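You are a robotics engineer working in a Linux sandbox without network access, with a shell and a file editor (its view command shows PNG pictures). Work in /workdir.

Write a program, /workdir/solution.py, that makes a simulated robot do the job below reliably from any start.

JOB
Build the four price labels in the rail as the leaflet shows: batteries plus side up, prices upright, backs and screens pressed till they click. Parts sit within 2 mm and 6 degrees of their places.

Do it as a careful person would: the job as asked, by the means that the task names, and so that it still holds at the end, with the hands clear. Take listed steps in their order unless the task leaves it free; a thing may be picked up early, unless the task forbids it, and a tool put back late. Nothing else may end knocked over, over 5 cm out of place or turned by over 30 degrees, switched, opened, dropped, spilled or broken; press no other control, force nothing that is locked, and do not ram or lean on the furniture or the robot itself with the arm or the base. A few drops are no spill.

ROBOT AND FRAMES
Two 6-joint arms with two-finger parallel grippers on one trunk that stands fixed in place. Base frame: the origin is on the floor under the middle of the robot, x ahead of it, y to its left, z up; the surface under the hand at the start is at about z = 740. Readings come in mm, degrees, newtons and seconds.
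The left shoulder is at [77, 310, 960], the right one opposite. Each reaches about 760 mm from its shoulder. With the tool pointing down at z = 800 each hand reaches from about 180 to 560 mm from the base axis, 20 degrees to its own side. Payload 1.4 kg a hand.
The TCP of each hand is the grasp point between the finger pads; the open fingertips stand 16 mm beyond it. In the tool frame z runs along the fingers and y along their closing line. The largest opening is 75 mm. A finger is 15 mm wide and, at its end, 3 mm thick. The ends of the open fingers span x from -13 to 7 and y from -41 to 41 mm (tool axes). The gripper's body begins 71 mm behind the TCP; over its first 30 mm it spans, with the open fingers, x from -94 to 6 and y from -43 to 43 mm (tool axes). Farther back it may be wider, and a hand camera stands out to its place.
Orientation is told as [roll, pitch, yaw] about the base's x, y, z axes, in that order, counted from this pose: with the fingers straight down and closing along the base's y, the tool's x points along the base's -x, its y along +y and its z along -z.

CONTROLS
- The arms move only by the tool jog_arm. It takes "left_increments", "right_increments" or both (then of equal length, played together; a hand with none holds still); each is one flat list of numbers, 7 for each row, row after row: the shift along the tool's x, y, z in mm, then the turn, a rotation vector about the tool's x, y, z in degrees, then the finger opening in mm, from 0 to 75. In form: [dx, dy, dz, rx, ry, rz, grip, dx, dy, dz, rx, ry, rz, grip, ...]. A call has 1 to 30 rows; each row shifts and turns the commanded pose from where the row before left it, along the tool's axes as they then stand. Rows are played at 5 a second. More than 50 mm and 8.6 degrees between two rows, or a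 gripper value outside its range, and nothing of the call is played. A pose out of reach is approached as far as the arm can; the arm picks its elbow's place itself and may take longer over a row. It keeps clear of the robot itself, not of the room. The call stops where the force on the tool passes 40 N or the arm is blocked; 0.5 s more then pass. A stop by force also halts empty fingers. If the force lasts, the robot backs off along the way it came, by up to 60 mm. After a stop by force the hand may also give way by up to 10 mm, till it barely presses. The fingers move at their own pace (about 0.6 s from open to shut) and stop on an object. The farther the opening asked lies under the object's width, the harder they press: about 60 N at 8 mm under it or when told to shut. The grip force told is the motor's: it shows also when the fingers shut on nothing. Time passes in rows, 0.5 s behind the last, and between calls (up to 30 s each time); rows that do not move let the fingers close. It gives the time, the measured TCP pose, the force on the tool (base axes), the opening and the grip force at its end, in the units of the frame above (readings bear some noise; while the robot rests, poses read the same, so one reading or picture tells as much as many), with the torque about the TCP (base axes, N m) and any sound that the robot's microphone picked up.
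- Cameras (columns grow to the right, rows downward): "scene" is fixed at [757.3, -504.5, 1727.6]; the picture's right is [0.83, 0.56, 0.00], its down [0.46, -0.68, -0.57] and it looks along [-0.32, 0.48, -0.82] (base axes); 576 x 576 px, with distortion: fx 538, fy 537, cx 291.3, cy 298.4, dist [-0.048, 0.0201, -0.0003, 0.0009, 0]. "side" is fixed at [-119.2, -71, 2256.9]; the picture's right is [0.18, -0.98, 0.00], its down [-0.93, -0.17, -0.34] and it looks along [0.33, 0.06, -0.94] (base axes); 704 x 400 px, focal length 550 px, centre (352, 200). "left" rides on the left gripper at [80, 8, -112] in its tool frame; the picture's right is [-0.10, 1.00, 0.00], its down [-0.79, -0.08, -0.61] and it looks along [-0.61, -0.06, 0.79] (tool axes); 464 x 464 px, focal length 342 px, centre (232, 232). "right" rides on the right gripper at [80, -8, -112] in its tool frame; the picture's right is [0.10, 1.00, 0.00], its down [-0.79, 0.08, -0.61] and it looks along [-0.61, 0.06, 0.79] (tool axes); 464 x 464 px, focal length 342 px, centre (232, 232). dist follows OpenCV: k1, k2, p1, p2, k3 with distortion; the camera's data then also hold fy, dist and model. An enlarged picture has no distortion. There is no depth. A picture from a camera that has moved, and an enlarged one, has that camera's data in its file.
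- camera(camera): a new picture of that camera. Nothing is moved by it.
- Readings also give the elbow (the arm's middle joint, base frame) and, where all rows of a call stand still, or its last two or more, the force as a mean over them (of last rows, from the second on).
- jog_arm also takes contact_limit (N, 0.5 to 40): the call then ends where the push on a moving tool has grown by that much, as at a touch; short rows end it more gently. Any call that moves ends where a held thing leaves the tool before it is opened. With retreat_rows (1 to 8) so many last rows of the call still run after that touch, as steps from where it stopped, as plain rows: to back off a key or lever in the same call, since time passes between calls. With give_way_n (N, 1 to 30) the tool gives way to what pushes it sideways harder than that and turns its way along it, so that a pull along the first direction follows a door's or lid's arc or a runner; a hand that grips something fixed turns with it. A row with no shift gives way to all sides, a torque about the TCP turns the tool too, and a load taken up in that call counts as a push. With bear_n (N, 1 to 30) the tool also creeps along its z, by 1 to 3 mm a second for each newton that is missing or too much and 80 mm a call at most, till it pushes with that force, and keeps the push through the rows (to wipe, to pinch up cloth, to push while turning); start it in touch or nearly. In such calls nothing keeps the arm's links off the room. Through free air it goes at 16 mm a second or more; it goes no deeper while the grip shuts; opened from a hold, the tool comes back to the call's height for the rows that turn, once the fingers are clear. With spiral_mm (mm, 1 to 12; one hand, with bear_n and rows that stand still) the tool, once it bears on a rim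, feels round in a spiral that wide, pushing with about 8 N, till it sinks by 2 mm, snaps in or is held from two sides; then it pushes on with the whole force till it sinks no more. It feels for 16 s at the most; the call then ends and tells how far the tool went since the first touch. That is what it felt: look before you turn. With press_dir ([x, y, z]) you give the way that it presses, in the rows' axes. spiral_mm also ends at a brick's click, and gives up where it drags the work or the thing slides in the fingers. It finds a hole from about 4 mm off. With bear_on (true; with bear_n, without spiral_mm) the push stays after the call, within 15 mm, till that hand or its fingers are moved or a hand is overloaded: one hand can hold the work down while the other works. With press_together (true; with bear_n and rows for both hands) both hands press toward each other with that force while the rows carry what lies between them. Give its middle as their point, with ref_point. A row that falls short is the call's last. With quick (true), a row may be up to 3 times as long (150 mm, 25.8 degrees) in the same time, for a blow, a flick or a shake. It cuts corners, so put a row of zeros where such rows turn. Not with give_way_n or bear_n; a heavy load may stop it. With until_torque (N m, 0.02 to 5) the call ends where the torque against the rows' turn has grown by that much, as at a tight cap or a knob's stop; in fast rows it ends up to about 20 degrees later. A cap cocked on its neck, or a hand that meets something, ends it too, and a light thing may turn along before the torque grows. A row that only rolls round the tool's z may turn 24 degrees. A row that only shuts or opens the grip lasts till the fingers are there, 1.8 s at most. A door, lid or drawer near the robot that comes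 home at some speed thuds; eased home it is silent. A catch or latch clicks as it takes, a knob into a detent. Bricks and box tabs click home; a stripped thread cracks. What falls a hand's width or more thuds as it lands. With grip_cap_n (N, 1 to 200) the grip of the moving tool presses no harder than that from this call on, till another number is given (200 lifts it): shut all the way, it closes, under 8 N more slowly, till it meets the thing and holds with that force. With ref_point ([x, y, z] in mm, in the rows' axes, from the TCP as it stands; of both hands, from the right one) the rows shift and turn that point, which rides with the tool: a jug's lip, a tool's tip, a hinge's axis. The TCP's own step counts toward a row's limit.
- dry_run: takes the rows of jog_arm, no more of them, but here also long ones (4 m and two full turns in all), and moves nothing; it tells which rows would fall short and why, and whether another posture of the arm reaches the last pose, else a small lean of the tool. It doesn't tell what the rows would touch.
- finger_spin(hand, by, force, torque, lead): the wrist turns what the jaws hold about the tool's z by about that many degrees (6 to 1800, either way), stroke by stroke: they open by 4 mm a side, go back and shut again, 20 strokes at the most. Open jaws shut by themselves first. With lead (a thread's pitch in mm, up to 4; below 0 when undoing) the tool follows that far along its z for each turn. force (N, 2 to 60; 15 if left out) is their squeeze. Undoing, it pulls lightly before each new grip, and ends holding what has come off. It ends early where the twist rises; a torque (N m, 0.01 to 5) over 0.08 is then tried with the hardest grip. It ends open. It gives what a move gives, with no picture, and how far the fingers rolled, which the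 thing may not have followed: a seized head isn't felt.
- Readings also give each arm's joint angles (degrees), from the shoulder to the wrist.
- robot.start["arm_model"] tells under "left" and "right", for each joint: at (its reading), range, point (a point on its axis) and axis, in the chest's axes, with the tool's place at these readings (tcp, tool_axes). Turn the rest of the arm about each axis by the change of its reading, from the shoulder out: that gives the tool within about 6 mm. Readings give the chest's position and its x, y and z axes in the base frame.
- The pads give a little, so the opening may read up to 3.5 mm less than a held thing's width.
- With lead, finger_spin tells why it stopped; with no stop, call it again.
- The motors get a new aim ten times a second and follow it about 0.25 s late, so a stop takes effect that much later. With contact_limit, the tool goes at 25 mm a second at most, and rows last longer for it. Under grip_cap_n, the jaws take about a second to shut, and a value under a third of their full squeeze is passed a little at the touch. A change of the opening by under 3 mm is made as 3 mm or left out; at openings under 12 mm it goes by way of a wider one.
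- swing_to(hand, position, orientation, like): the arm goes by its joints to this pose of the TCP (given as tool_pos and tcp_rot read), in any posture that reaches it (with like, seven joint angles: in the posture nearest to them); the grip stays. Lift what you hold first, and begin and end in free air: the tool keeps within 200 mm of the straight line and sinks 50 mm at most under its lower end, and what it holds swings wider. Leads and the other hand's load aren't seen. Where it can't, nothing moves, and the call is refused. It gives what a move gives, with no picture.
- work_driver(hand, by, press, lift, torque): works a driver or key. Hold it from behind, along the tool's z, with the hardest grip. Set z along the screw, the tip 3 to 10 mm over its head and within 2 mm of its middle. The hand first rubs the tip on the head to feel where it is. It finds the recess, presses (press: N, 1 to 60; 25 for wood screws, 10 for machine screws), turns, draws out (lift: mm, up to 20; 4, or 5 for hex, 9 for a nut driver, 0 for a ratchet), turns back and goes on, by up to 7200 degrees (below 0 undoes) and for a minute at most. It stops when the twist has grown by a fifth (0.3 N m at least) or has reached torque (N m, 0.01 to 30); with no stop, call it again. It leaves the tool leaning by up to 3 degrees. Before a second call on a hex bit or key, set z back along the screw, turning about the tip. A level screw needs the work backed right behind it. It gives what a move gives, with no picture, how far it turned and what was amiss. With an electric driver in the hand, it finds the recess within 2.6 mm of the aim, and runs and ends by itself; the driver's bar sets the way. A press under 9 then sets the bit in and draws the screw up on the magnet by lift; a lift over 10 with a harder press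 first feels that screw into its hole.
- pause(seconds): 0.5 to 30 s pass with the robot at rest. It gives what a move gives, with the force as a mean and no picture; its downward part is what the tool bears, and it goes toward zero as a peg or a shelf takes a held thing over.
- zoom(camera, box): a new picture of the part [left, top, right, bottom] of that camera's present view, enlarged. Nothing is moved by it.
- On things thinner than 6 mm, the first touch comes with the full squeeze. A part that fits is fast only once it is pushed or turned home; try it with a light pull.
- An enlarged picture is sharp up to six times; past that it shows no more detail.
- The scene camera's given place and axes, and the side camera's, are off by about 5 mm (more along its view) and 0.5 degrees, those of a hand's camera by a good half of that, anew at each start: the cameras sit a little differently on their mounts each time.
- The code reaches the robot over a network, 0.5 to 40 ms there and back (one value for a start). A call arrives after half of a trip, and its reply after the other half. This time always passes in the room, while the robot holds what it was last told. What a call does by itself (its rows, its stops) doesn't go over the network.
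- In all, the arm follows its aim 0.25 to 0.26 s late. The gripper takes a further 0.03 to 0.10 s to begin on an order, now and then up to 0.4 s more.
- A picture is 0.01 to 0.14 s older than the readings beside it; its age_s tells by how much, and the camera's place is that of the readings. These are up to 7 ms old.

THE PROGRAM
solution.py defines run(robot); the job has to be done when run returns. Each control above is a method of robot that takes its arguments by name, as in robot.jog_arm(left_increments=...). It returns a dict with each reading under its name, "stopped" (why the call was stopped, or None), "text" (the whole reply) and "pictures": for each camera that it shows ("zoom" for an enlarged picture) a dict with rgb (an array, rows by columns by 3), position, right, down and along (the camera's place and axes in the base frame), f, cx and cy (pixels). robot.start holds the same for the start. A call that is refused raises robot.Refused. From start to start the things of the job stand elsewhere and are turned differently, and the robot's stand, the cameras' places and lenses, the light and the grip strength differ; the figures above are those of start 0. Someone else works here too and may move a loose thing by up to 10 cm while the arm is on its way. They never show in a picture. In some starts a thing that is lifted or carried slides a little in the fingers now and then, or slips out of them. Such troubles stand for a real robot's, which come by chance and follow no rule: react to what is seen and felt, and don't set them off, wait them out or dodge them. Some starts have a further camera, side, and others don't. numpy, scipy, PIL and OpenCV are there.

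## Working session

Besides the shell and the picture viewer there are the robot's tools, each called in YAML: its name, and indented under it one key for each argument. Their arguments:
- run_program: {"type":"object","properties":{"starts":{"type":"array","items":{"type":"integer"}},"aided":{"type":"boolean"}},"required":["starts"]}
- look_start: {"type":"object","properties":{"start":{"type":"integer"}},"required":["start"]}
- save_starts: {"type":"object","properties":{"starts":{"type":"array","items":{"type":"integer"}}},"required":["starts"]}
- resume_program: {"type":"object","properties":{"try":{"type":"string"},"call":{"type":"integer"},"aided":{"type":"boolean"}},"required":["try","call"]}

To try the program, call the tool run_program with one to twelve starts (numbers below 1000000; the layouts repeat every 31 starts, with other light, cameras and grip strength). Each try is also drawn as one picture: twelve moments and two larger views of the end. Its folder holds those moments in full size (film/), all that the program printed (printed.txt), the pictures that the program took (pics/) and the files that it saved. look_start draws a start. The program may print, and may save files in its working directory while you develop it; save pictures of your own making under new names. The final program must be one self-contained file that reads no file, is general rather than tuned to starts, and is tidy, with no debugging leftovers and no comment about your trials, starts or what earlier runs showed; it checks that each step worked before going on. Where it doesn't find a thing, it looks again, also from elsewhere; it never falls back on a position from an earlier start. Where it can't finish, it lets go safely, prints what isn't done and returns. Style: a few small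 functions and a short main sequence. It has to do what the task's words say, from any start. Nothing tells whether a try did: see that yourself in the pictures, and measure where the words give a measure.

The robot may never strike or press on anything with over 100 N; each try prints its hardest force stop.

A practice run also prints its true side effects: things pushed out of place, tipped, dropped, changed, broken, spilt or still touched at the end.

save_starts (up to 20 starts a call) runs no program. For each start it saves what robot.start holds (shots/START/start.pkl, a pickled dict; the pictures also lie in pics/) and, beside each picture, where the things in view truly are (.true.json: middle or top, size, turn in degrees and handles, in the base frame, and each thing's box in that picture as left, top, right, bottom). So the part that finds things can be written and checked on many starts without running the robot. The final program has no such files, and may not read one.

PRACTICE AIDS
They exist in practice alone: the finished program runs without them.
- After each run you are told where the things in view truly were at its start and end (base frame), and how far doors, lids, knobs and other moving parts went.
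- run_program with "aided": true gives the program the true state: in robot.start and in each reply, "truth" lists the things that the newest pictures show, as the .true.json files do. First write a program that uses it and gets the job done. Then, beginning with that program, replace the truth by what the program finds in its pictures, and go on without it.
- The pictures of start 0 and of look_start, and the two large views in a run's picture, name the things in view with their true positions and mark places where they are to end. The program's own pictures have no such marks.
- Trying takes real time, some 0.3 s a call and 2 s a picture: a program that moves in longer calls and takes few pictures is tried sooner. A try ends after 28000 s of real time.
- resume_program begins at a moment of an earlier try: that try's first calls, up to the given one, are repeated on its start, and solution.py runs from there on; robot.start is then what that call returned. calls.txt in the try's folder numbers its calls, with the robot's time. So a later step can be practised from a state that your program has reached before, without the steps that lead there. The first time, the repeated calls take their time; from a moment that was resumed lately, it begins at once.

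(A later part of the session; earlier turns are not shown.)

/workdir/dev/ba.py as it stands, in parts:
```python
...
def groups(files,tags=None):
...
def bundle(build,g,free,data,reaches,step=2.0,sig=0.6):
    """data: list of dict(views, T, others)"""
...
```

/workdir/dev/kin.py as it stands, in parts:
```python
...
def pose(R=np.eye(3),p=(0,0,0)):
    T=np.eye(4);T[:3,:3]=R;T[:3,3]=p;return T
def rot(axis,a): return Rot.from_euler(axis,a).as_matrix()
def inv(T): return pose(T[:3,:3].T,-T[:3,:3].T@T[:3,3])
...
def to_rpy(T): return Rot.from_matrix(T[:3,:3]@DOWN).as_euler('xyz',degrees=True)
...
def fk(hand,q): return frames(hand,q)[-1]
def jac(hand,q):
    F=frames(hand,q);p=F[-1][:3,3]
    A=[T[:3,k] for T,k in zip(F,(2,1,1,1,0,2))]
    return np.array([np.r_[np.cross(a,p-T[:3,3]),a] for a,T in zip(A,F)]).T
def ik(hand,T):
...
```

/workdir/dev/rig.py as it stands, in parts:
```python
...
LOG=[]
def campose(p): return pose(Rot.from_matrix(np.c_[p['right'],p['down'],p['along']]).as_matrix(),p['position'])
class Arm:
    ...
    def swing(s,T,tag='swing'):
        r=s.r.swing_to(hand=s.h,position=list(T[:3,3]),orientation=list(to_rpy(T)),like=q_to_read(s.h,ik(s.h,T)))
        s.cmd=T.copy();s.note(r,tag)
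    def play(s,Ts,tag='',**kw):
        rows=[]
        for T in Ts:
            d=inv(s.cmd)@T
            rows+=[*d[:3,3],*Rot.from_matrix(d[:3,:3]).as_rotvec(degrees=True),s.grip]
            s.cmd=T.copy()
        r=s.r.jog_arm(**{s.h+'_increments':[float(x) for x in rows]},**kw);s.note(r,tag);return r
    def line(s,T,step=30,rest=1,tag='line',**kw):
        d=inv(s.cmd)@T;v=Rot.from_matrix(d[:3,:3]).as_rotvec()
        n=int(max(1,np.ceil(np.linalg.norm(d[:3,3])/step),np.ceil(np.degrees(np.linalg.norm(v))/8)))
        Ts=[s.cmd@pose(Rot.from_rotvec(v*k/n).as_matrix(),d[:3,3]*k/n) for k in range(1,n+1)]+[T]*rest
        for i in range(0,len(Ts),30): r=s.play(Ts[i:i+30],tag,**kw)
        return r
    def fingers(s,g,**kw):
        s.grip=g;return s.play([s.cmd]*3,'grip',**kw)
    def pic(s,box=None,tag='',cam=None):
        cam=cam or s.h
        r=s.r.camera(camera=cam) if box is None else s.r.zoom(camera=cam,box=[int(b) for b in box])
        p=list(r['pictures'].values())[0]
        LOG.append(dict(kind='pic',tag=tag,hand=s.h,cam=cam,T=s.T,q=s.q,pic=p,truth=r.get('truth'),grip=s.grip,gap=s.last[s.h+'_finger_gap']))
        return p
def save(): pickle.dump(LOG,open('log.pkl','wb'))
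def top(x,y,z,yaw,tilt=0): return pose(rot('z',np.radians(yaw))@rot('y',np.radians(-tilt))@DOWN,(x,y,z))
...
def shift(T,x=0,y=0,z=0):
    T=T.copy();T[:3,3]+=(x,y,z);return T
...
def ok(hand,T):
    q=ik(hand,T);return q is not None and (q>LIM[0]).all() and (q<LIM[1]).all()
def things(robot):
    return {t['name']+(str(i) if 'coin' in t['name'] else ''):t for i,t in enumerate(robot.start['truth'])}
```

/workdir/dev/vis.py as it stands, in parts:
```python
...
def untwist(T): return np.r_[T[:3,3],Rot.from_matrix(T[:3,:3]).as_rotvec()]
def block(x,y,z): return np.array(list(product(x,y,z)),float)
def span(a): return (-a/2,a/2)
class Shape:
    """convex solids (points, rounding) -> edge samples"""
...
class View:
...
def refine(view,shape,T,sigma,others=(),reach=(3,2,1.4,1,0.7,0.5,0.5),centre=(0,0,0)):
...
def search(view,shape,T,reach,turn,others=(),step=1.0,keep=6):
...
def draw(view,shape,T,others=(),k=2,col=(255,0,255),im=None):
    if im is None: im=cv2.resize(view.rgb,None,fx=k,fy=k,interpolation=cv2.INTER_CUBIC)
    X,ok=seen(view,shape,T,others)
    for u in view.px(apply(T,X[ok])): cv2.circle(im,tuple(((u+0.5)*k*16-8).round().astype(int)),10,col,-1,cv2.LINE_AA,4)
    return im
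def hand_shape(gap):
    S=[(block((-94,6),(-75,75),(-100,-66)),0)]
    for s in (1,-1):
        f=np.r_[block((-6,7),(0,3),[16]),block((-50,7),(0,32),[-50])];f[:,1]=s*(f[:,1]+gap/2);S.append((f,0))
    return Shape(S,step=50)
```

```bash
cd /workdir; cat > tmp/m9.py <<'E'
import pickle,sys,numpy as np
from PIL import Image
def get(s,i): return pickle.load(open(f'runs/009_start{s}/log.pkl','rb'))[i]
ims=[get(s,i)['pic']['rgb'] for s,i in ((0,46),(0,54),(2,50),(2,54),(2,66),(13,46))]
Image.fromarray(np.vstack([np.hstack(ims[:3]),np.hstack(ims[3:])])).save('tmp/m.png')
E
python tmp/m9.py
```

```text
(no output)
```

View /workdir/tmp/m.png

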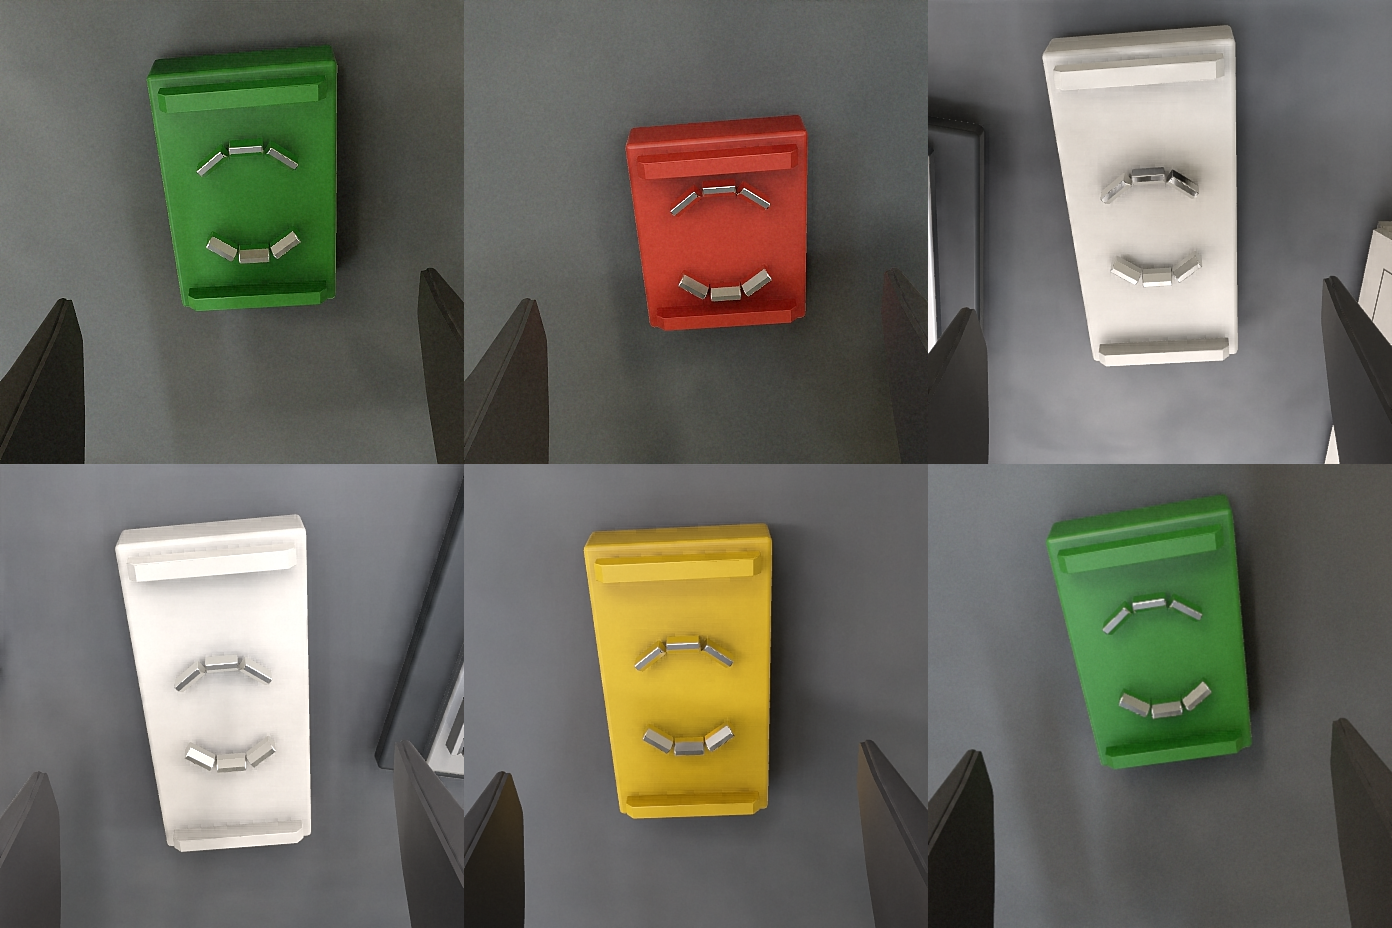

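```bash
cd /workdir; cat > tmp/m9.py <<'E'
import pickle,sys,numpy as np
from PIL import Image
def get(s,i): return pickle.load(open(f'runs/009_start{s}/log.pkl','rb'))[i]
ims=[get(s,i)['pic']['rgb'] for s,i in ((0,34),(2,87),(13,38),(2,103),(10,107),(20,111))]
Image.fromarray(np.vstack([np.hstack(ims[:3]),np.hstack(ims[3:])])).save('tmp/m.png')
for r in ('005','007','008'):
    L=pickle.load(open(f'runs/{r}_start0/log.pkl','rb'))
    print(r,[(i,e['hand'][0],e['tag'],int(e['pic']['f'])) for i,e in enumerate(L) if e['kind']=='pic'])
E
python tmp/m9.py
```

```text
005 [(1, 'r', 'fing', 342), (2, 'r', 'fing', 993), (4, 'r', 'fing', 342), (5, 'r', 'fing', 993), (7, 'r', 'fing', 342), (8, 'r', 'fing', 993), (12, 'r', 'rail', 342), (13, 'r', 'rail', 662), (16, 'r', 'rail', 342), (17, 'r', 'rail', 662), (20, 'r', 'rail', 342), (21, 'r', 'rail', 662), (24, 'r', 'rail', 342), (25, 'r', 'rail', 662), (28, 'r', 'rail', 342), (29, 'r', 'rail', 662), (32, 'r', 'rail', 342), (33, 'r', 'rail', 662), (36, 'r', 'rail', 342), (37, 'r', 'rail', 662), (138, 'l', 'rail', 342), (139, 'l', 'rail', 662), (142, 'l', 'rail', 342), (143, 'l', 'rail', 662), (146, 'l', 'rail', 342), (147, 'l', 'rail', 662), (150, 'l', 'rail', 342), (151, 'l', 'rail', 662), (154, 'l', 'rail', 342), (155, 'l', 'rail', 662), (158, 'l', 'rail', 342), (159, 'l', 'rail', 662), (162, 'l', 'rail', 342), (163, 'l', 'rail', 662), (166, 'l', 'rail', 342), (167, 'l', 'rail', 662), (170, 'l', 'rail', 342), (171, 'l', 'rail', 662)]
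007 [(100, 'r', '', 1986), (101, 'r', '', 1986), (102, 'r', '', 1986), (103, 'r', '', 1986), (106, 'r', '', 342), (107, 'r', '', 1589), (108, 'r', '', 1589), (109, 'r', '', 1589), (110, 'r', '', 1589)]
008 [(4, 'l', 'prof', 342), (5, 'l', 'prof', 993), (7, 'l', 'prof', 1765), (11, 'l', 'prof', 342), (14, 'r', 'screen', 342), (15, 'r', 'screen', 662), (18, 'r', 'screen', 342), (28, 'r', 'screen', 342), (31, 'r', 'held', 342), (33, 'r', 'held', 342), (36, 'l', 'under', 342), (37, 'l', 'under', 882)]
```

View /workdir/tmp/m.png

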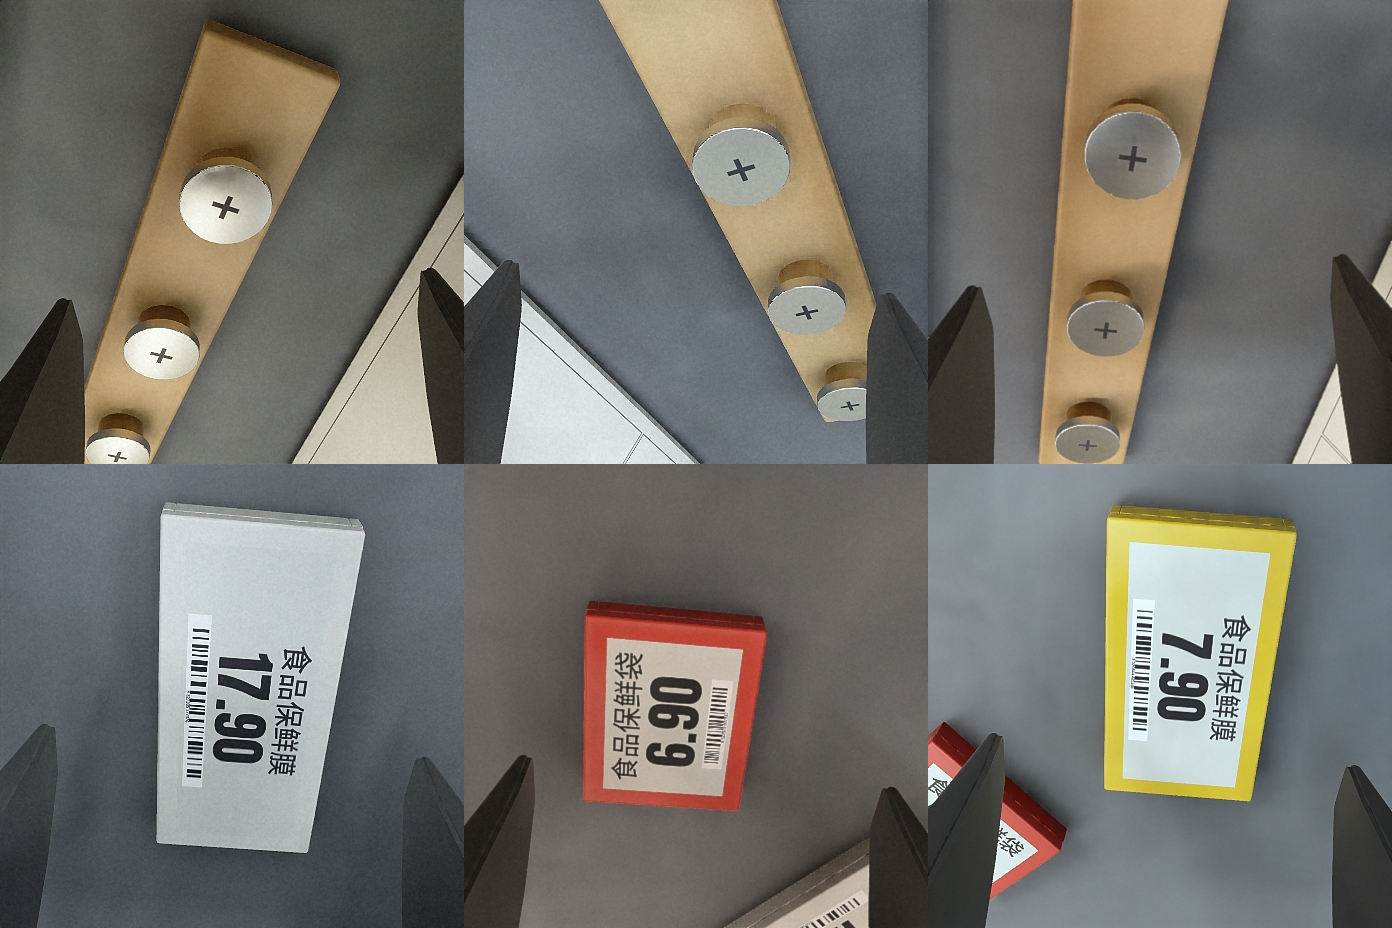

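```bash
cd /workdir; cat > solution.py <<'E'
import sys; sys.path.insert(0,'/workdir/dev')
from rig import *
def run(robot):
    A={h:Arm(robot,h) for h in ('left','right')}
    tr=things(robot)
    try:
        a=A['left']
        for n in ('yellow label back','red label back'):
            t=tr[n];x,y,z=t['centre'];print(n,t)
            for d in (0,180,90,-90):
                for tilt,dz in ((35,40),(10,25)):
                    T=top(x,y,z+dz,t['yaw']+d,tilt)
                    if not ok('left',T): continue
                    try:
                        a.swing(shift(T,z=40));a.line(T,rest=2)
                    except robot.Refused as e: print(n,e);continue
                    p=a.pic(tag=n);LOG[-1]['thing']=t
                    Y=inv(campose(p))@[x,y,z+3,1];u=Y[:2]/Y[2]*p['f']+232
                    w=min(70,u.min(),(464-u).min())
                    a.pic([u[0]-w,u[1]-w,u[0]+w,u[1]+w],tag=n);LOG[-1]['thing']=t
                    a.line(shift(T,z=40))
    finally: save()
E
```

```text
(no output)
```

run_program:
  starts: [2]
  aided: true

```text
start 2: the program ran to its end; ended at 40 s after 55 calls; force stops 0; side effects: none; picture: runs/010_start2/film.png
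truly, at the start (base frame, mm): label rail middle [421.0, 92.0, 751.0], turned -90.0 degrees; coin battery middle [501.0, 118.0, 759.0], turned -84.0 degrees; coin battery middle [507.0, 58.0, 759.0], turned -84.0 degrees; coin battery middle [514.0, -2.0, 759.0], turned -84.0 degrees; coin battery middle [521.0, -61.0, 759.0], turned -84.0 degrees; green label back middle [313.0, 577.0, 751.0], turned 114.0 degrees; green label screen middle [500.0, -184.0, 746.0], turned 24.0 degrees; white label back middle [508.0, 277.0, 751.0], turned -76.0 degrees; white label screen middle [307.0, -87.0, 746.0], turned 108.0 degrees; red label back middle [281.0, 224.0, 751.0], turned -127.0 degrees; red label screen middle [364.0, -340.0, 746.0], turned 56.0 degrees; yellow label back middle [440.0, 441.0, 751.0], turned 16.0 degrees; yellow label screen middle [326.0, -223.0, 746.0], turned 130.0 degrees; battery board middle [511.0, 28.0, 748.0], turned -84.0 degrees; leaflet middle [698.0, 90.0, 873.0], turned -81.0 degrees
truly, at the end (base frame, mm): label rail middle [421.0, 92.0, 751.0], turned -90.0 degrees; coin battery middle [501.0, 118.0, 759.0], turned -84.0 degrees; coin battery middle [507.0, 58.0, 759.0], turned -84.0 degrees; coin battery middle [514.0, -2.0, 759.0], turned -84.0 degrees; coin battery middle [521.0, -61.0, 759.0], turned -84.0 degrees; green label back middle [313.0, 577.0, 751.0], turned 114.0 degrees; green label screen middle [500.0, -184.0, 746.0], turned 24.0 degrees; white label back middle [508.0, 277.0, 751.0], turned -76.0 degrees; white label screen middle [307.0, -87.0, 746.0], turned 108.0 degrees; red label back middle [281.0, 224.0, 751.0], turned -127.0 degrees; red label screen middle [364.0, -340.0, 746.0], turned 56.0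 degrees; yellow label back middle [440.0, 441.0, 751.0], turned 16.0 degrees; yellow label screen middle [326.0, -223.0, 746.0], turned 130.0 degrees; battery board middle [511.0, 28.0, 748.0], turned -84.0 degrees; leaflet middle [698.0, 90.0, 873.0], turned -81.0 degrees
yellow label back {'name': 'yellow label back', 'centre': [440.0, 441.0, 751.0], 'size': [76.0, 44.0, 21.0], 'yaw': 16.0, 'tilt': 0, 'foot_top_z': [740.0, 761.0]}
red label back {'name': 'red label back', 'centre': [281.0, 224.0, 751.0], 'size': [52.0, 44.0, 21.0], 'yaw': -127.0, 'tilt': 0, 'foot_top_z': [740.0, 761.0]}
```

```bash
cd /workdir; cat > tmp/m9.py <<'E'
import pickle,sys,numpy as np
from PIL import Image
L=pickle.load(open(f'runs/010_start2/log.pkl','rb'))
ims=[e['pic']['rgb'] for e in L if e['kind']=='pic' and e['pic']['f']>500]
print(len(ims))
ims=ims[:6]
Image.fromarray(np.vstack([np.hstack(ims[:3]),np.hstack(ims[3:])])).save('tmp/m.png')
E
python tmp/m9.py
```

```text
11
```

View /workdir/tmp/m.png

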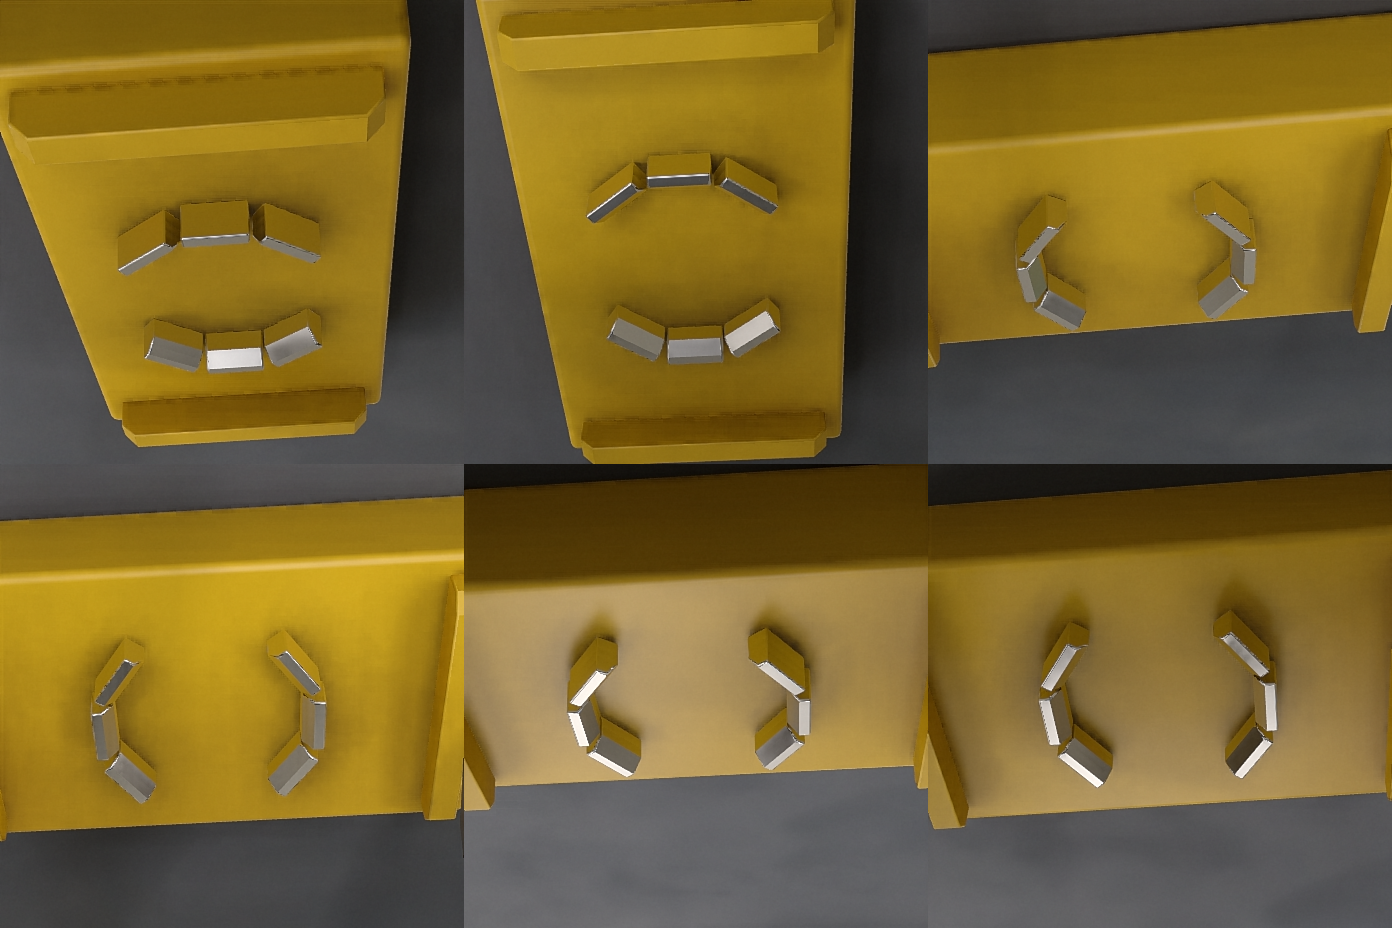

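```bash
cd /workdir; cat > dev/geo.py <<'E'
from vis import *
LEN=dict(green=64,white=88,red=52,yellow=76);AT=dict(green=-150,white=-46,red=52,yellow=144)
RAIL=dict(base_h=10,plate_l=391.5,plate_w=58.2,plate_h=16,clear=0.45,h1=4,lead=2,h2=6,lip=3.45,h3=6,wall=3.45,r1=2,r2=1.3)
def rail_solids(g):
    S=[(block(span(400),span(80),(0,g['base_h'])),g['r1']),(block(span(g['plate_l']),span(g['plate_w']),(g['base_h']-2,g['plate_h'])),g['r2'])]
    prof=np.array([(0,0),(0,g['h1']),(g['lead'],g['h2']),(g['lip'],g['h3']),(g['wall'],0)])+(g['clear'],g['plate_h'])
    for c in LEN:
        for s in (1,-1):
            S.append((np.array([(AT[c]+x,s*(22+d),z) for x in span(LEN[c]+8) for d,z in prof]),0))
            S.append((np.array([(AT[c]+s*(LEN[c]/2+d),y,z) for y in span(45) for d,z in prof]),0))
    return S
BACK=dict(hb=15,rb=1.2,xo=3,t=4,w=19,h1=19,c=2,ht=21,ang=36,Ri=12.5,th=3,sw=8,hl=18,ht2=21,lead=2)
def back_solids(g,L):
    S=[(block(span(L),span(44),(0,g['hb'])),g['rb'])]
    for s in (1,-1):
        xi=L/2-g['xo']-g['t'];xo=L/2-g['xo']
        S.append((np.r_[block((s*xi,s*xo),span(2*g['w']),(g['hb'],g['h1'])),block((s*xi,s*(xo-g['c'])),span(2*(g['w']-g['c'])),[g['ht']])],0))
    R=g['Ri'];O=R+g['th']
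    seg=np.array([(r,y,z) for y in span(g['sw']) for r,z in ((R,g['hl']),(R+g['lead'],g['ht2']),(O,g['ht2']),(O,g['hl']))])
    low=block((R,O),span(g['sw']),(g['hb'],g['hl']))
    for a in (0,180):
        for d in (-1,0,1):
            M=rot('z',np.radians(a+d*g['ang'])).T
            S.append((seg@M,0))
    return S
def screen_solids(g,L):
    return [(block(span(L),span(44),(0,12)),g['r'])]
E
cat > tmp/fit3.py <<'E'
import sys;sys.path.insert(0,'/workdir/dev')
from ba import *
import pickle
from PIL import Image
np.set_printoptions(precision=2,suppress=True,linewidth=200)
G=groups(['runs/010_start2/log.pkl','runs/009_start2/log.pkl','runs/009_start7/log.pkl','runs/009_start13/log.pkl'],['yellow label back'])
g=dict(BACK);build=lambda g:back_solids(g,76)
sh=Shape(build(g),1.5)
data=[]
for i,grp in enumerate(G):
    e=grp[0];V=[View(x['pic']) for x in grp];oth=[(hand_shape(e['gap']),e['T'],5)]
    t=e['thing'];T0=pose(rot('z',np.radians(t['yaw'])),(*t['centre'][:2],740))
    R=[refine(V[0],sh,T,[8,8,8,.07,.07,.07],oth,centre=(0,0,15)) for T in search(V[0],sh,T0,14,[-3,0,3],oth,step=1,keep=5)]
    T,q,_=max(R,key=lambda r:r[1]);print(q,untwist(inv(T0)@T)*[1,1,1,57,57,57])
    data.append(dict(views=V,T=T,others=oth,e=e))
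g=bundle(build,g,list(g),data,[1.5,1.2,1,1,.8,.8,.6,.6,.5,.4,.4,.3,.3,.25,.25],step=1.0)
sh=Shape(build(g),.7)
ims=[draw(d['views'][-1],sh,d['T'],d['others'],k=1.4) for d in data]
ims=[ims[i] for i in (0,1,2,4)]
Image.fromarray(np.vstack([np.hstack(ims[:2]),np.hstack(ims[2:])])).save('tmp/m.png')
E
python tmp/fit3.py
```

```text
0.6072852282668973 [ 4.62 -1.42  2.86  0.91 -1.85 -1.88]
0.67813710772406 [ 4.32 -1.53 -1.45  0.76 -2.06 -1.97]
0.5720638363823273 [ 3.83  0.66  0.06  1.24 -1.14 -2.02]
0.6410333364405064 [ 4.15  2.07 -0.84  1.6  -1.1  -1.91]
0.6102643217268504 [ 0.05  1.87 -0.59  0.82 -1.7  -2.08]
0.6309056362883217 [ 0.31  1.15 -0.93  0.33 -0.96 -2.12]
0.6755023195670313 [ 4.91 -1.91 -2.62  0.67 -2.35 -2.1 ]
0.6592230909612038 [ 5.59  3.54 -1.52  2.   -1.91 -1.9 ]
0.5949155764132508 [-0.56 -2.58 -1.15  1.1   0.01 -1.39]
0.5981319395057911 [-1.09  6.05 -0.86  1.62  0.87 -1.55]
0.6032664875726287 [ 4.59 -2.23 -4.33  1.85 -0.18  2.01]
1.5 0.749 {'hb': 14.93, 'rb': 1.46, 'xo': 3.11, 't': 3.83, 'w': 18.95, 'h1': 20.84, 'c': 2.38, 'ht': 20.84, 'ang': 35.33, 'Ri': 12.67, 'th': 2.65, 'sw': 7.86, 'hl': 18.03, 'ht2': 20.47, 'lead': 1.74}
1.2 0.887 {'hb': 15.0, 'rb': 1.6, 'xo': 3.08, 't': 3.94, 'w': 18.91, 'h1': 21.02, 'c': 2.38, 'ht': 20.84, 'ang': 35.46, 'Ri': 12.67, 'th': 2.7, 'sw': 7.84, 'hl': 17.94, 'ht2': 20.2, 'lead': 1.49}
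1 0.905 {'hb': 14.89, 'rb': 1.45, 'xo': 3.04, 't': 3.94, 'w': 18.93, 'h1': 20.91, 'c': 2.38, 'ht': 20.84, 'ang': 35.57, 'Ri': 12.65, 'th': 2.83, 'sw': 7.84, 'hl': 17.81, 'ht2': 19.93, 'lead': 1.44}
1 0.909 {'hb': 14.85, 'rb': 1.4, 'xo': 3.04, 't': 3.94, 'w': 18.94, 'h1': 20.87, 'c': 2.38, 'ht': 20.84, 'ang': 35.62, 'Ri': 12.69, 'th': 2.86, 'sw': 7.85, 'hl': 17.71, 'ht2': 19.83, 'lead': 1.41}
0.8 0.918 {'hb': 14.84, 'rb': 1.44, 'xo': 3.07, 't': 3.93, 'w': 18.94, 'h1': 20.87, 'c': 2.38, 'ht': 20.84, 'ang': 35.69, 'Ri': 12.65, 'th': 2.93, 'sw': 7.85, 'hl': 17.7, 'ht2': 19.81, 'lead': 1.43}
0.8 0.924 {'hb': 14.81, 'rb': 1.44, 'xo': 3.07, 't': 3.93, 'w': 18.94, 'h1': 20.84, 'c': 2.38, 'ht': 20.84, 'ang': 35.72, 'Ri': 12.66, 'th': 2.93, 'sw': 7.85, 'hl': 17.65, 'ht2': 19.78, 'lead': 1.42}
0.6 0.937 {'hb': 14.75, 'rb': 1.52, 'xo': 3.11, 't': 3.93, 'w': 18.93, 'h1': 20.78, 'c': 2.38, 'ht': 20.84, 'ang': 35.74, 'Ri': 12.63, 'th': 2.95, 'sw': 7.84, 'hl': 17.6, 'ht2': 19.74, 'lead': 1.43}
0.6 0.940 {'hb': 14.71, 'rb': 1.6, 'xo': 3.14, 't': 3.94, 'w': 18.92, 'h1': 20.75, 'c': 2.43, 'ht': 20.7, 'ang': 35.74, 'Ri': 12.6, 'th': 2.95, 'sw': 7.83, 'hl': 17.58, 'ht2': 19.72, 'lead': 1.44}
0.5 0.939 {'hb': 14.69, 'rb': 1.63, 'xo': 3.16, 't': 3.93, 'w': 18.92, 'h1': 20.71, 'c': 2.43, 'ht': 20.7, 'ang': 35.72, 'Ri': 12.59, 'th': 2.95, 'sw': 7.82, 'hl': 17.57, 'ht2': 19.71, 'lead': 1.45}
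0.4 0.940 {'hb': 14.67, 'rb': 1.64, 'xo': 3.16, 't': 3.94, 'w': 18.92, 'h1': 20.67, 'c': 2.43, 'ht': 20.7, 'ang': 35.72, 'Ri': 12.57, 'th': 2.94, 'sw': 7.8, 'hl': 17.56, 'ht2': 19.71, 'lead': 1.46}
0.4 0.943 {'hb': 14.65, 'rb': 1.64, 'xo': 3.15, 't': 3.94, 'w': 18.92, 'h1': 20.68, 'c': 2.44, 'ht': 20.62, 'ang': 35.72, 'Ri': 12.56, 'th': 2.93, 'sw': 7.8, 'hl': 17.56, 'ht2': 19.7, 'lead': 1.47}
0.3 0.943 {'hb': 14.65, 'rb': 1.63, 'xo': 3.14, 't': 3.94, 'w': 18.93, 'h1': 20.65, 'c': 2.44, 'ht': 20.62, 'ang': 35.74, 'Ri': 12.56, 'th': 2.92, 'sw': 7.79, 'hl': 17.57, 'ht2': 19.72, 'lead': 1.48}
0.3 0.945 {'hb': 14.65, 'rb': 1.63, 'xo': 3.14, 't': 3.94, 'w': 18.93, 'h1': 20.64, 'c': 2.44, 'ht': 20.62, 'ang': 35.75, 'Ri': 12.56, 'th': 2.91, 'sw': 7.79, 'hl': 17.57, 'ht2': 19.72, 'lead': 1.48}
0.25 0.945 {'hb': 14.65, 'rb': 1.61, 'xo': 3.12, 't': 3.94, 'w': 18.93, 'h1': 20.65, 'c': 2.44, 'ht': 20.62, 'ang': 35.76, 'Ri': 12.56, 'th': 2.91, 'sw': 7.79, 'hl': 17.58, 'ht2': 19.72, 'lead': 1.49}
0.25 0.945 {'hb': 14.65, 'rb': 1.6, 'xo': 3.12, 't': 3.94, 'w': 18.93, 'h1': 20.65, 'c': 2.44, 'ht': 20.62, 'ang': 35.76, 'Ri': 12.56, 'th': 2.92, 'sw': 7.79, 'hl': 17.58, 'ht2': 19.72, 'lead': 1.49}
```

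View /workdir/tmp/m.png

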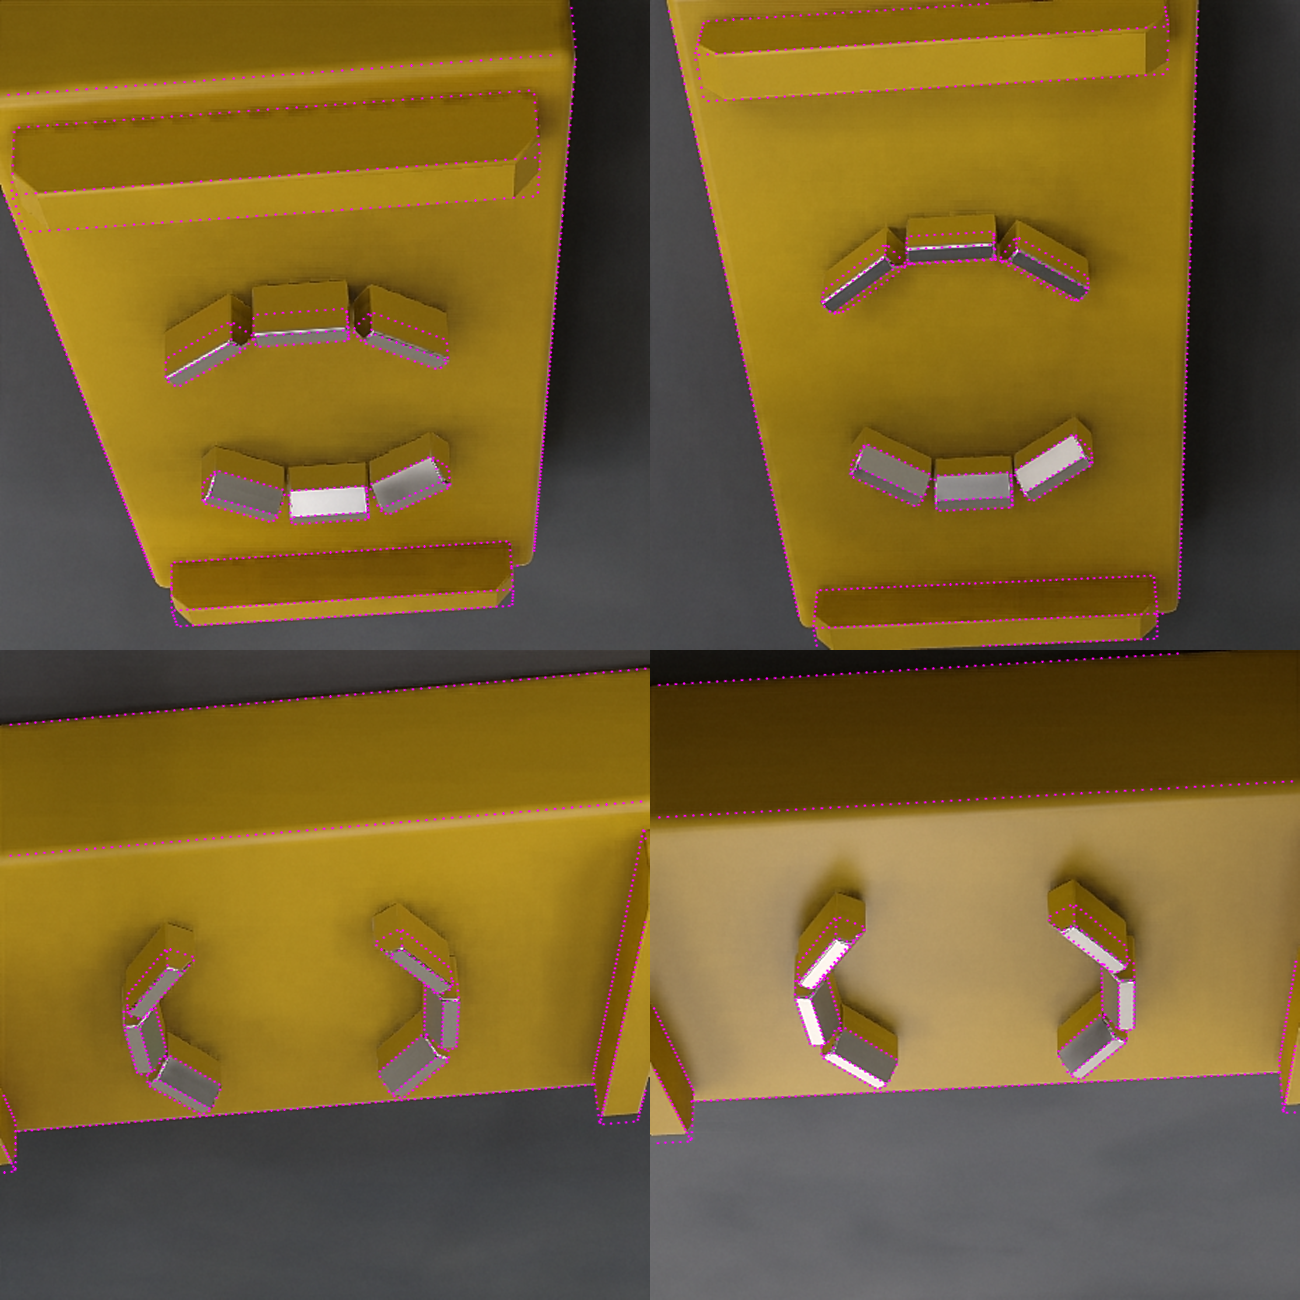

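```bash
cd /workdir; python - <<'E'
import re
s=open('dev/geo.py').read()
s=s.replace("block((s*xi,s*(xo-g['c'])),span(2*(g['w']-g['c'])),[g['ht']])","block((s*xi,s*xo),span(2*(g['w']-g['c'])),[g['ht']])")
s=s.replace("BACK=dict(hb=15,rb=1.2,xo=3,t=4,w=19,h1=19,c=2,ht=21,ang=36,Ri=12.5,th=3,sw=8,hl=18,ht2=21,lead=2)","BACK=dict(hb=15,rb=1.5,xo=3,t=4,w=19,h1=18.5,c=2.5,ht=21,ang=36,Ri=12.5,th=3,sw=7.8,hl=18,ht2=20,lead=1.5)")
open('dev/geo.py','w').write(s)
E
sed -i 's/\[1.5,1.2,1,1,.8,.8,.6,.6,.5,.4,.4,.3,.3,.25,.25\]/[1.5,1,.8,.6,.5,.4,.3,.3,.25,.25]/' tmp/fit3.py; python tmp/fit3.py | tail -1
cat > tmp/m9.py <<'E'
import pickle,sys,numpy as np,cv2
from PIL import Image
L=pickle.load(open(f'runs/008_start0/log.pkl','rb'))
ims=[L[i]['pic']['rgb'] for i in (37,31)]
Image.fromarray(cv2.resize(np.hstack(ims),None,fx=1.4,fy=1.4,interpolation=cv2.INTER_CUBIC)).save('tmp/m.png')
E
python tmp/m9.py
```

```text
0.25 0.958 {'hb': 14.64, 'rb': 1.59, 'xo': 3.12, 't': 3.95, 'w': 18.96, 'h1': 18.6, 'c': 1.8, 'ht': 20.64, 'ang': 35.76, 'Ri': 12.56, 'th': 2.92, 'sw': 7.79, 'hl': 17.57, 'ht2': 19.71, 'lead': 1.49}
```

View /workdir/tmp/m.png

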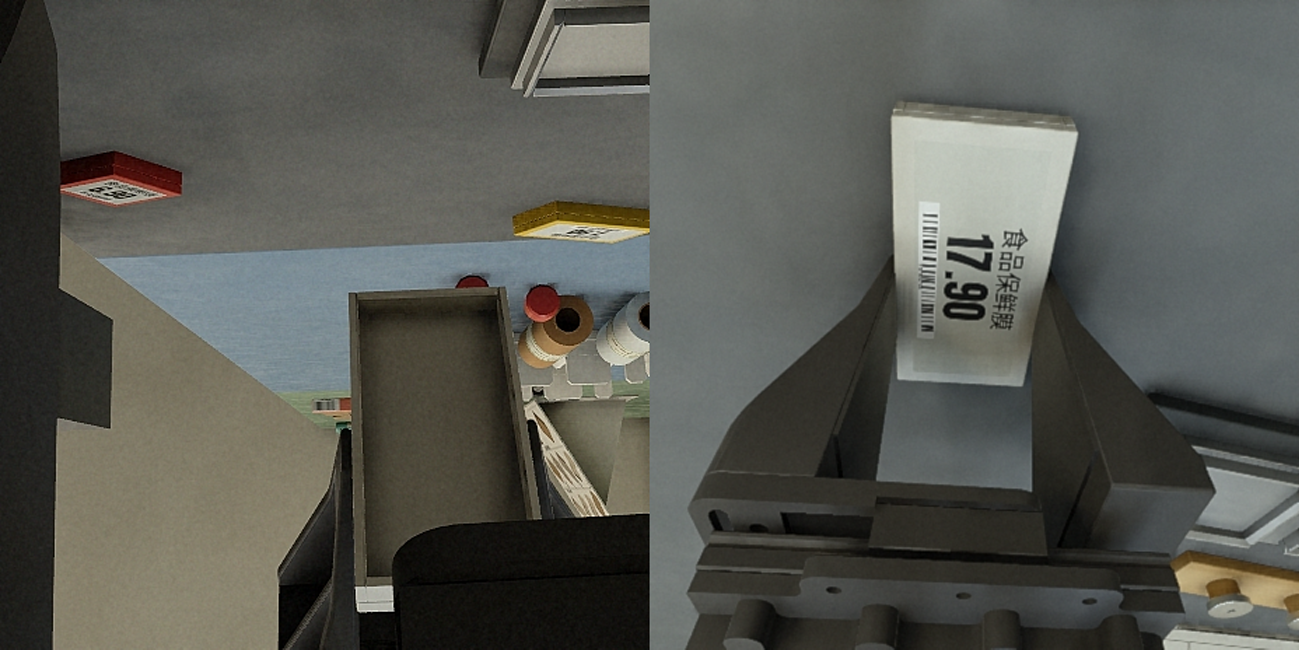

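```bash
cd /workdir; sed -i "s/h1=18.5,c=2.5,ht=21/h1=19,c=2,ht=21/" dev/geo.py; cat > tmp/an2.py <<'E'
import sys,glob,pickle;sys.path.insert(0,'/workdir/dev')
from rig import *
import matplotlib
E
python tmp/an2.py; cat > tmp/an2.py <<'E'
import sys,glob,pickle;sys.path.insert(0,'/workdir/dev')
from rig import *
for f in sorted(glob.glob('runs/0*/log.pkl')):
    L=pickle.load(open(f,'rb'))
    for h in ('left','right'):
        E=[];Tq=[]
        for e in L:
            if not isinstance(e,dict) or e.get('kind')!='move' or e['hand']!=h or e['tag']=='swing': continue
            q=ik(h,e['T']);qc=ik(h,e['cmd'])
            if q is None or qc is None: continue
            r=e['r'];w=np.r_[np.array(r[h+'_contact_force'])/1000,r[h+'_wrist_torque']]
            E.append(qc-q);Tq.append(jac(h,q).T@w)
        if len(E)<12: continue
        E=np.array(E);Tq=np.array(Tq)
        out=[]
        for j in range(6):
            A=np.c_[E[:,j],np.ones(len(E))];c=np.linalg.lstsq(A,Tq[:,j],rcond=None)[0];res=Tq[:,j]-A@c
            out.append('%6.1f %5.2f(%.2f)'%(c[0],c[1],res.std()))
        print(f[5:16],h[0],len(E),' | '.join(out))
        print('      e range',np.degrees(np.percentile(E,3,axis=0)),np.degrees(np.percentile(E,97,axis=0)))
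E
python tmp/an2.py
```

```text
005_start0/ r 108  -41.4 -0.06(0.21) |   22.3  0.03(0.41) | -110.3 -0.15(0.64) |  -24.3 -0.31(0.74) |   -4.9  0.03(0.12) |    1.3 -0.02(0.09)
      e range [-0.47 -1.31 -0.85 -0.77 -0.69 -0.92] [0.36 0.88 0.78 0.57 0.49 0.38]
007_start0/ r 99  -26.4  0.04(0.24) |   21.2  0.35(0.48) | -105.8 -0.13(0.71) |   35.7 -0.04(1.01) |  -11.0 -0.05(0.11) |   -0.3  0.01(0.16)
      e range [-0.54 -1.83 -1.42 -1.3  -0.14 -1.52] [0.53 1.34 1.09 1.21 0.15 1.36]
008_start0/ r 20   13.4  0.06(0.28) |  -36.5  0.23(0.55) |  -64.8  0.54(0.42) |   -9.1  0.42(0.43) |   22.3  0.03(0.11) |  -15.6  0.01(0.06)
      e range [-0.09 -0.69 -1.01 -0.96 -0.46 -0.61] [0.11 1.18 0.74 0.11 0.03 0.63]
009_start0/ l 16  -27.4  0.04(0.15) |  -50.8 -0.02(0.23) |    7.2 -0.63(0.43) |   11.5  0.16(0.26) |    0.8 -0.08(0.14) |   -3.4  0.02(0.03)
      e range [-0.37  0.41  0.23 -1.13 -0.47 -0.71] [ 0.32  1.28  1.17 -0.35  0.35  0.75]
009_start0/ r 13  -21.3 -0.04(0.24) |  -17.6 -0.63(0.23) |  -63.6 -0.30(0.50) |  -42.1 -0.55(0.42) |   -5.1  0.05(0.15) |   -3.1 -0.03(0.03)
      e range [-0.3  -1.11  0.17 -0.85 -0.6  -0.6 ] [0.33 1.36 0.78 0.41 0.43 0.62]
009_start10 l 15  -52.0 -0.06(0.15) |  -75.8  0.57(0.52) |  -41.8  0.06(0.74) |   29.0  0.38(0.48) |  -22.2  0.02(0.12) |   -4.9 -0.01(0.03)
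      e range [-0.4   0.6  -0.95 -1.28 -0.54 -0.72] [0.28 1.3  1.45 0.28 0.4  0.79]
009_start10 r 18  -41.5 -0.08(0.16) |  -16.9 -0.22(0.65) |  -68.0  0.19(0.74) |   49.8  0.45(0.45) |   -1.4  0.07(0.14) |   -3.4 -0.01(0.05)
      e range [-0.32  0.35 -1.03 -1.27 -0.5  -0.8 ] [0.37 1.48 1.44 0.5  0.47 0.77]
009_start13 l 17  -22.3 -0.00(0.14) |   -1.3 -0.32(0.91) |  -48.9  0.53(0.85) |    7.7  0.61(0.85) |   -7.4 -0.02(0.12) |   -1.0 -0.00(0.09)
      e range [-0.36  0.52 -1.47 -6.81 -0.7  -0.64] [0.34 4.2  2.72 0.41 0.49 0.56]
009_start13 r 14  -34.7  0.14(0.18) |   -3.3 -0.82(0.46) |  -10.2 -0.88(0.67) |    0.4 -0.48(0.56) |   -7.8 -0.02(0.12) |   -1.6 -0.03(0.06)
      e range [-0.3  -1.26  0.15 -6.17 -0.4  -0.66] [ 0.34  4.04  2.73 -0.28  0.57  0.75]
009_start2/ l 17  -46.1  0.12(0.14) |  -36.3 -0.29(0.21) |    2.1 -0.73(0.34) |   30.2  0.26(0.19) |  -13.6 -0.06(0.14) |   -3.7  0.01(0.04)
      e range [-0.26  0.36  0.04 -0.86 -0.38 -0.62] [ 0.36  1.55  0.91 -0.41  0.39  0.76]
009_start2/ r 17  -47.4 -0.08(0.16) |    6.1 -0.68(0.65) |  -54.2 -0.37(1.00) |  -11.8 -0.56(1.07) |   -2.8  0.03(0.13) |   -1.5 -0.04(0.12)
      e range [-0.43 -1.36  0.05 -1.11 -0.6  -0.81] [0.25 1.27 1.11 0.5  0.44 0.82]
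009_start20 l 15  -55.6  0.01(0.19) |   -9.2 -0.70(0.43) |  -70.2 -0.30(0.68) |  -62.4 -0.96(0.54) |   -7.4 -0.04(0.19) |   -7.7  0.05(0.07)
      e range [-0.47 -1.23  0.17 -0.93 -0.42 -0.73] [0.39 1.26 0.86 0.33 0.56 0.69]
009_start20 r 17  -43.3  0.00(0.15) |   45.4 -1.15(0.64) |  -83.8  0.09(0.89) |   24.9  0.03(1.01) |  -12.1  0.02(0.11) |   -2.1 -0.03(0.13)
      e range [-0.35 -0.19 -0.34 -1.08 -0.36 -0.72] [0.46 1.31 1.17 0.61 0.52 0.64]
009_start7/ l 17  -26.1 -0.04(0.16) |   -8.5 -0.50(0.62) |  -62.8 -0.19(0.88) |  -65.3 -0.79(0.70) |   -3.5 -0.00(0.09) |    0.8 -0.02(0.10)
      e range [-0.27 -0.97 -0.55 -1.03 -0.46 -0.79] [0.35 1.24 1.05 0.62 0.58 0.65]
009_start7/ r 14  -71.5 -0.06(0.25) |  -15.2 -0.64(0.30) |   58.7 -1.64(0.57) | -118.8 -1.57(0.42) |   -8.3  0.05(0.17) |   -2.3 -0.02(0.06)
      e range [-0.31 -1.08  0.33 -0.81 -0.41 -0.7 ] [ 0.36  1.27  0.83 -0.26  0.71  0.64]
010_start2/ l 22  -28.9  0.03(0.21) |   -7.9  0.12(0.74) |  -14.4  0.14(0.56) |    0.8  0.06(0.15) |   -1.6 -0.02(0.13) |   -6.8  0.02(0.04)
      e range [ -0.34  -1.47  -1.21 -10.77  -0.91  -0.73] [0.34 6.96 3.68 1.27 0.9  0.81]Traceback (most recent call last):
  File "/workdir/tmp/an2.py", line 3, in <module>
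    import matplotlib
ModuleNotFoundError: No module named 'matplotlib'
```

```bash
cd /workdir; python - <<'E'
import sys;sys.path.insert(0,'tmp')
from lay2 import things
for s in (0,2):
  for t in things(s):
    if 'label' in t['name'] or 'board' in t['name']: print(s,t['name'],t['centre'],t['yaw'])
E
cat > solution.py <<'E'
import sys; sys.path.insert(0,'/workdir/dev')
from rig import *
def run(robot):
    a=Arm(robot,'right')
    def e(): return np.degrees(ik(a.h,a.cmd)-a.q)
    try:
        for x,y,yaw in ((420,-480,0),(420,-480,-100)):
            T=top(x,y,770,yaw);a.swing(shift(T,z=40));a.fingers(0);a.line(T,rest=2)
            for k in range(40):
                a.play([shift(a.cmd,z=-3)],tag='press');print(k,a.T[:3,3],to_rpy(a.T),'c',a.cmd[2,3],'F',a.F,'e',e())
                if abs(a.F[2])>30 or a.last['stopped']: break
            for d in ((0,4),(0,4),(0,4),(0,-24)):
                a.play([shift(a.cmd,*d)],tag='press');print('lat',a.T[:3,3],to_rpy(a.T),'F',a.F,'e',e())
            a.line(shift(T,z=40))
        T=top(420,-300,820,60);a.swing(T);a.line(T,rest=2)
        qc=ik(a.h,T);q0=a.q.copy()
        for s in [1]*14+[-1]*18:
            qc=qc+s*np.radians([.08,.2,-.15,.15,.12,.12]);a.play([fk(a.h,qc)],tag='steps');print(a.last['time'],np.degrees(a.q-q0),e())
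    finally: save()
E
```

```text
0 label rail [418.0, 57.0, 751.0] 87.0
0 green label back [339.0, 515.0, 751.0] 3.0
0 green label screen [590.0, -199.0, 746.0] -173.0
0 white label back [596.0, 484.0, 751.0] -120.0
0 white label screen [331.0, -222.0, 746.0] 10.0
0 red label back [261.0, 327.0, 751.0] 90.0
0 red label screen [197.0, -284.0, 746.0] -62.0
0 yellow label back [498.0, 431.0, 751.0] 129.0
0 yellow label screen [450.0, -437.0, 746.0] 150.0
0 battery board [517.0, 69.0, 748.0] -96.0
2 label rail [421.0, 92.0, 751.0] -90.0
2 green label back [313.0, 577.0, 751.0] 114.0
2 green label screen [500.0, -184.0, 746.0] 24.0
2 white label back [508.0, 277.0, 751.0] -76.0
2 white label screen [307.0, -87.0, 746.0] 108.0
2 red label back [281.0, 224.0, 751.0] -127.0
2 red label screen [364.0, -340.0, 746.0] 56.0
2 yellow label back [440.0, 441.0, 751.0] 16.0
2 yellow label screen [326.0, -223.0, 746.0] 130.0
2 battery board [511.0, 28.0, 748.0] -84.0
```

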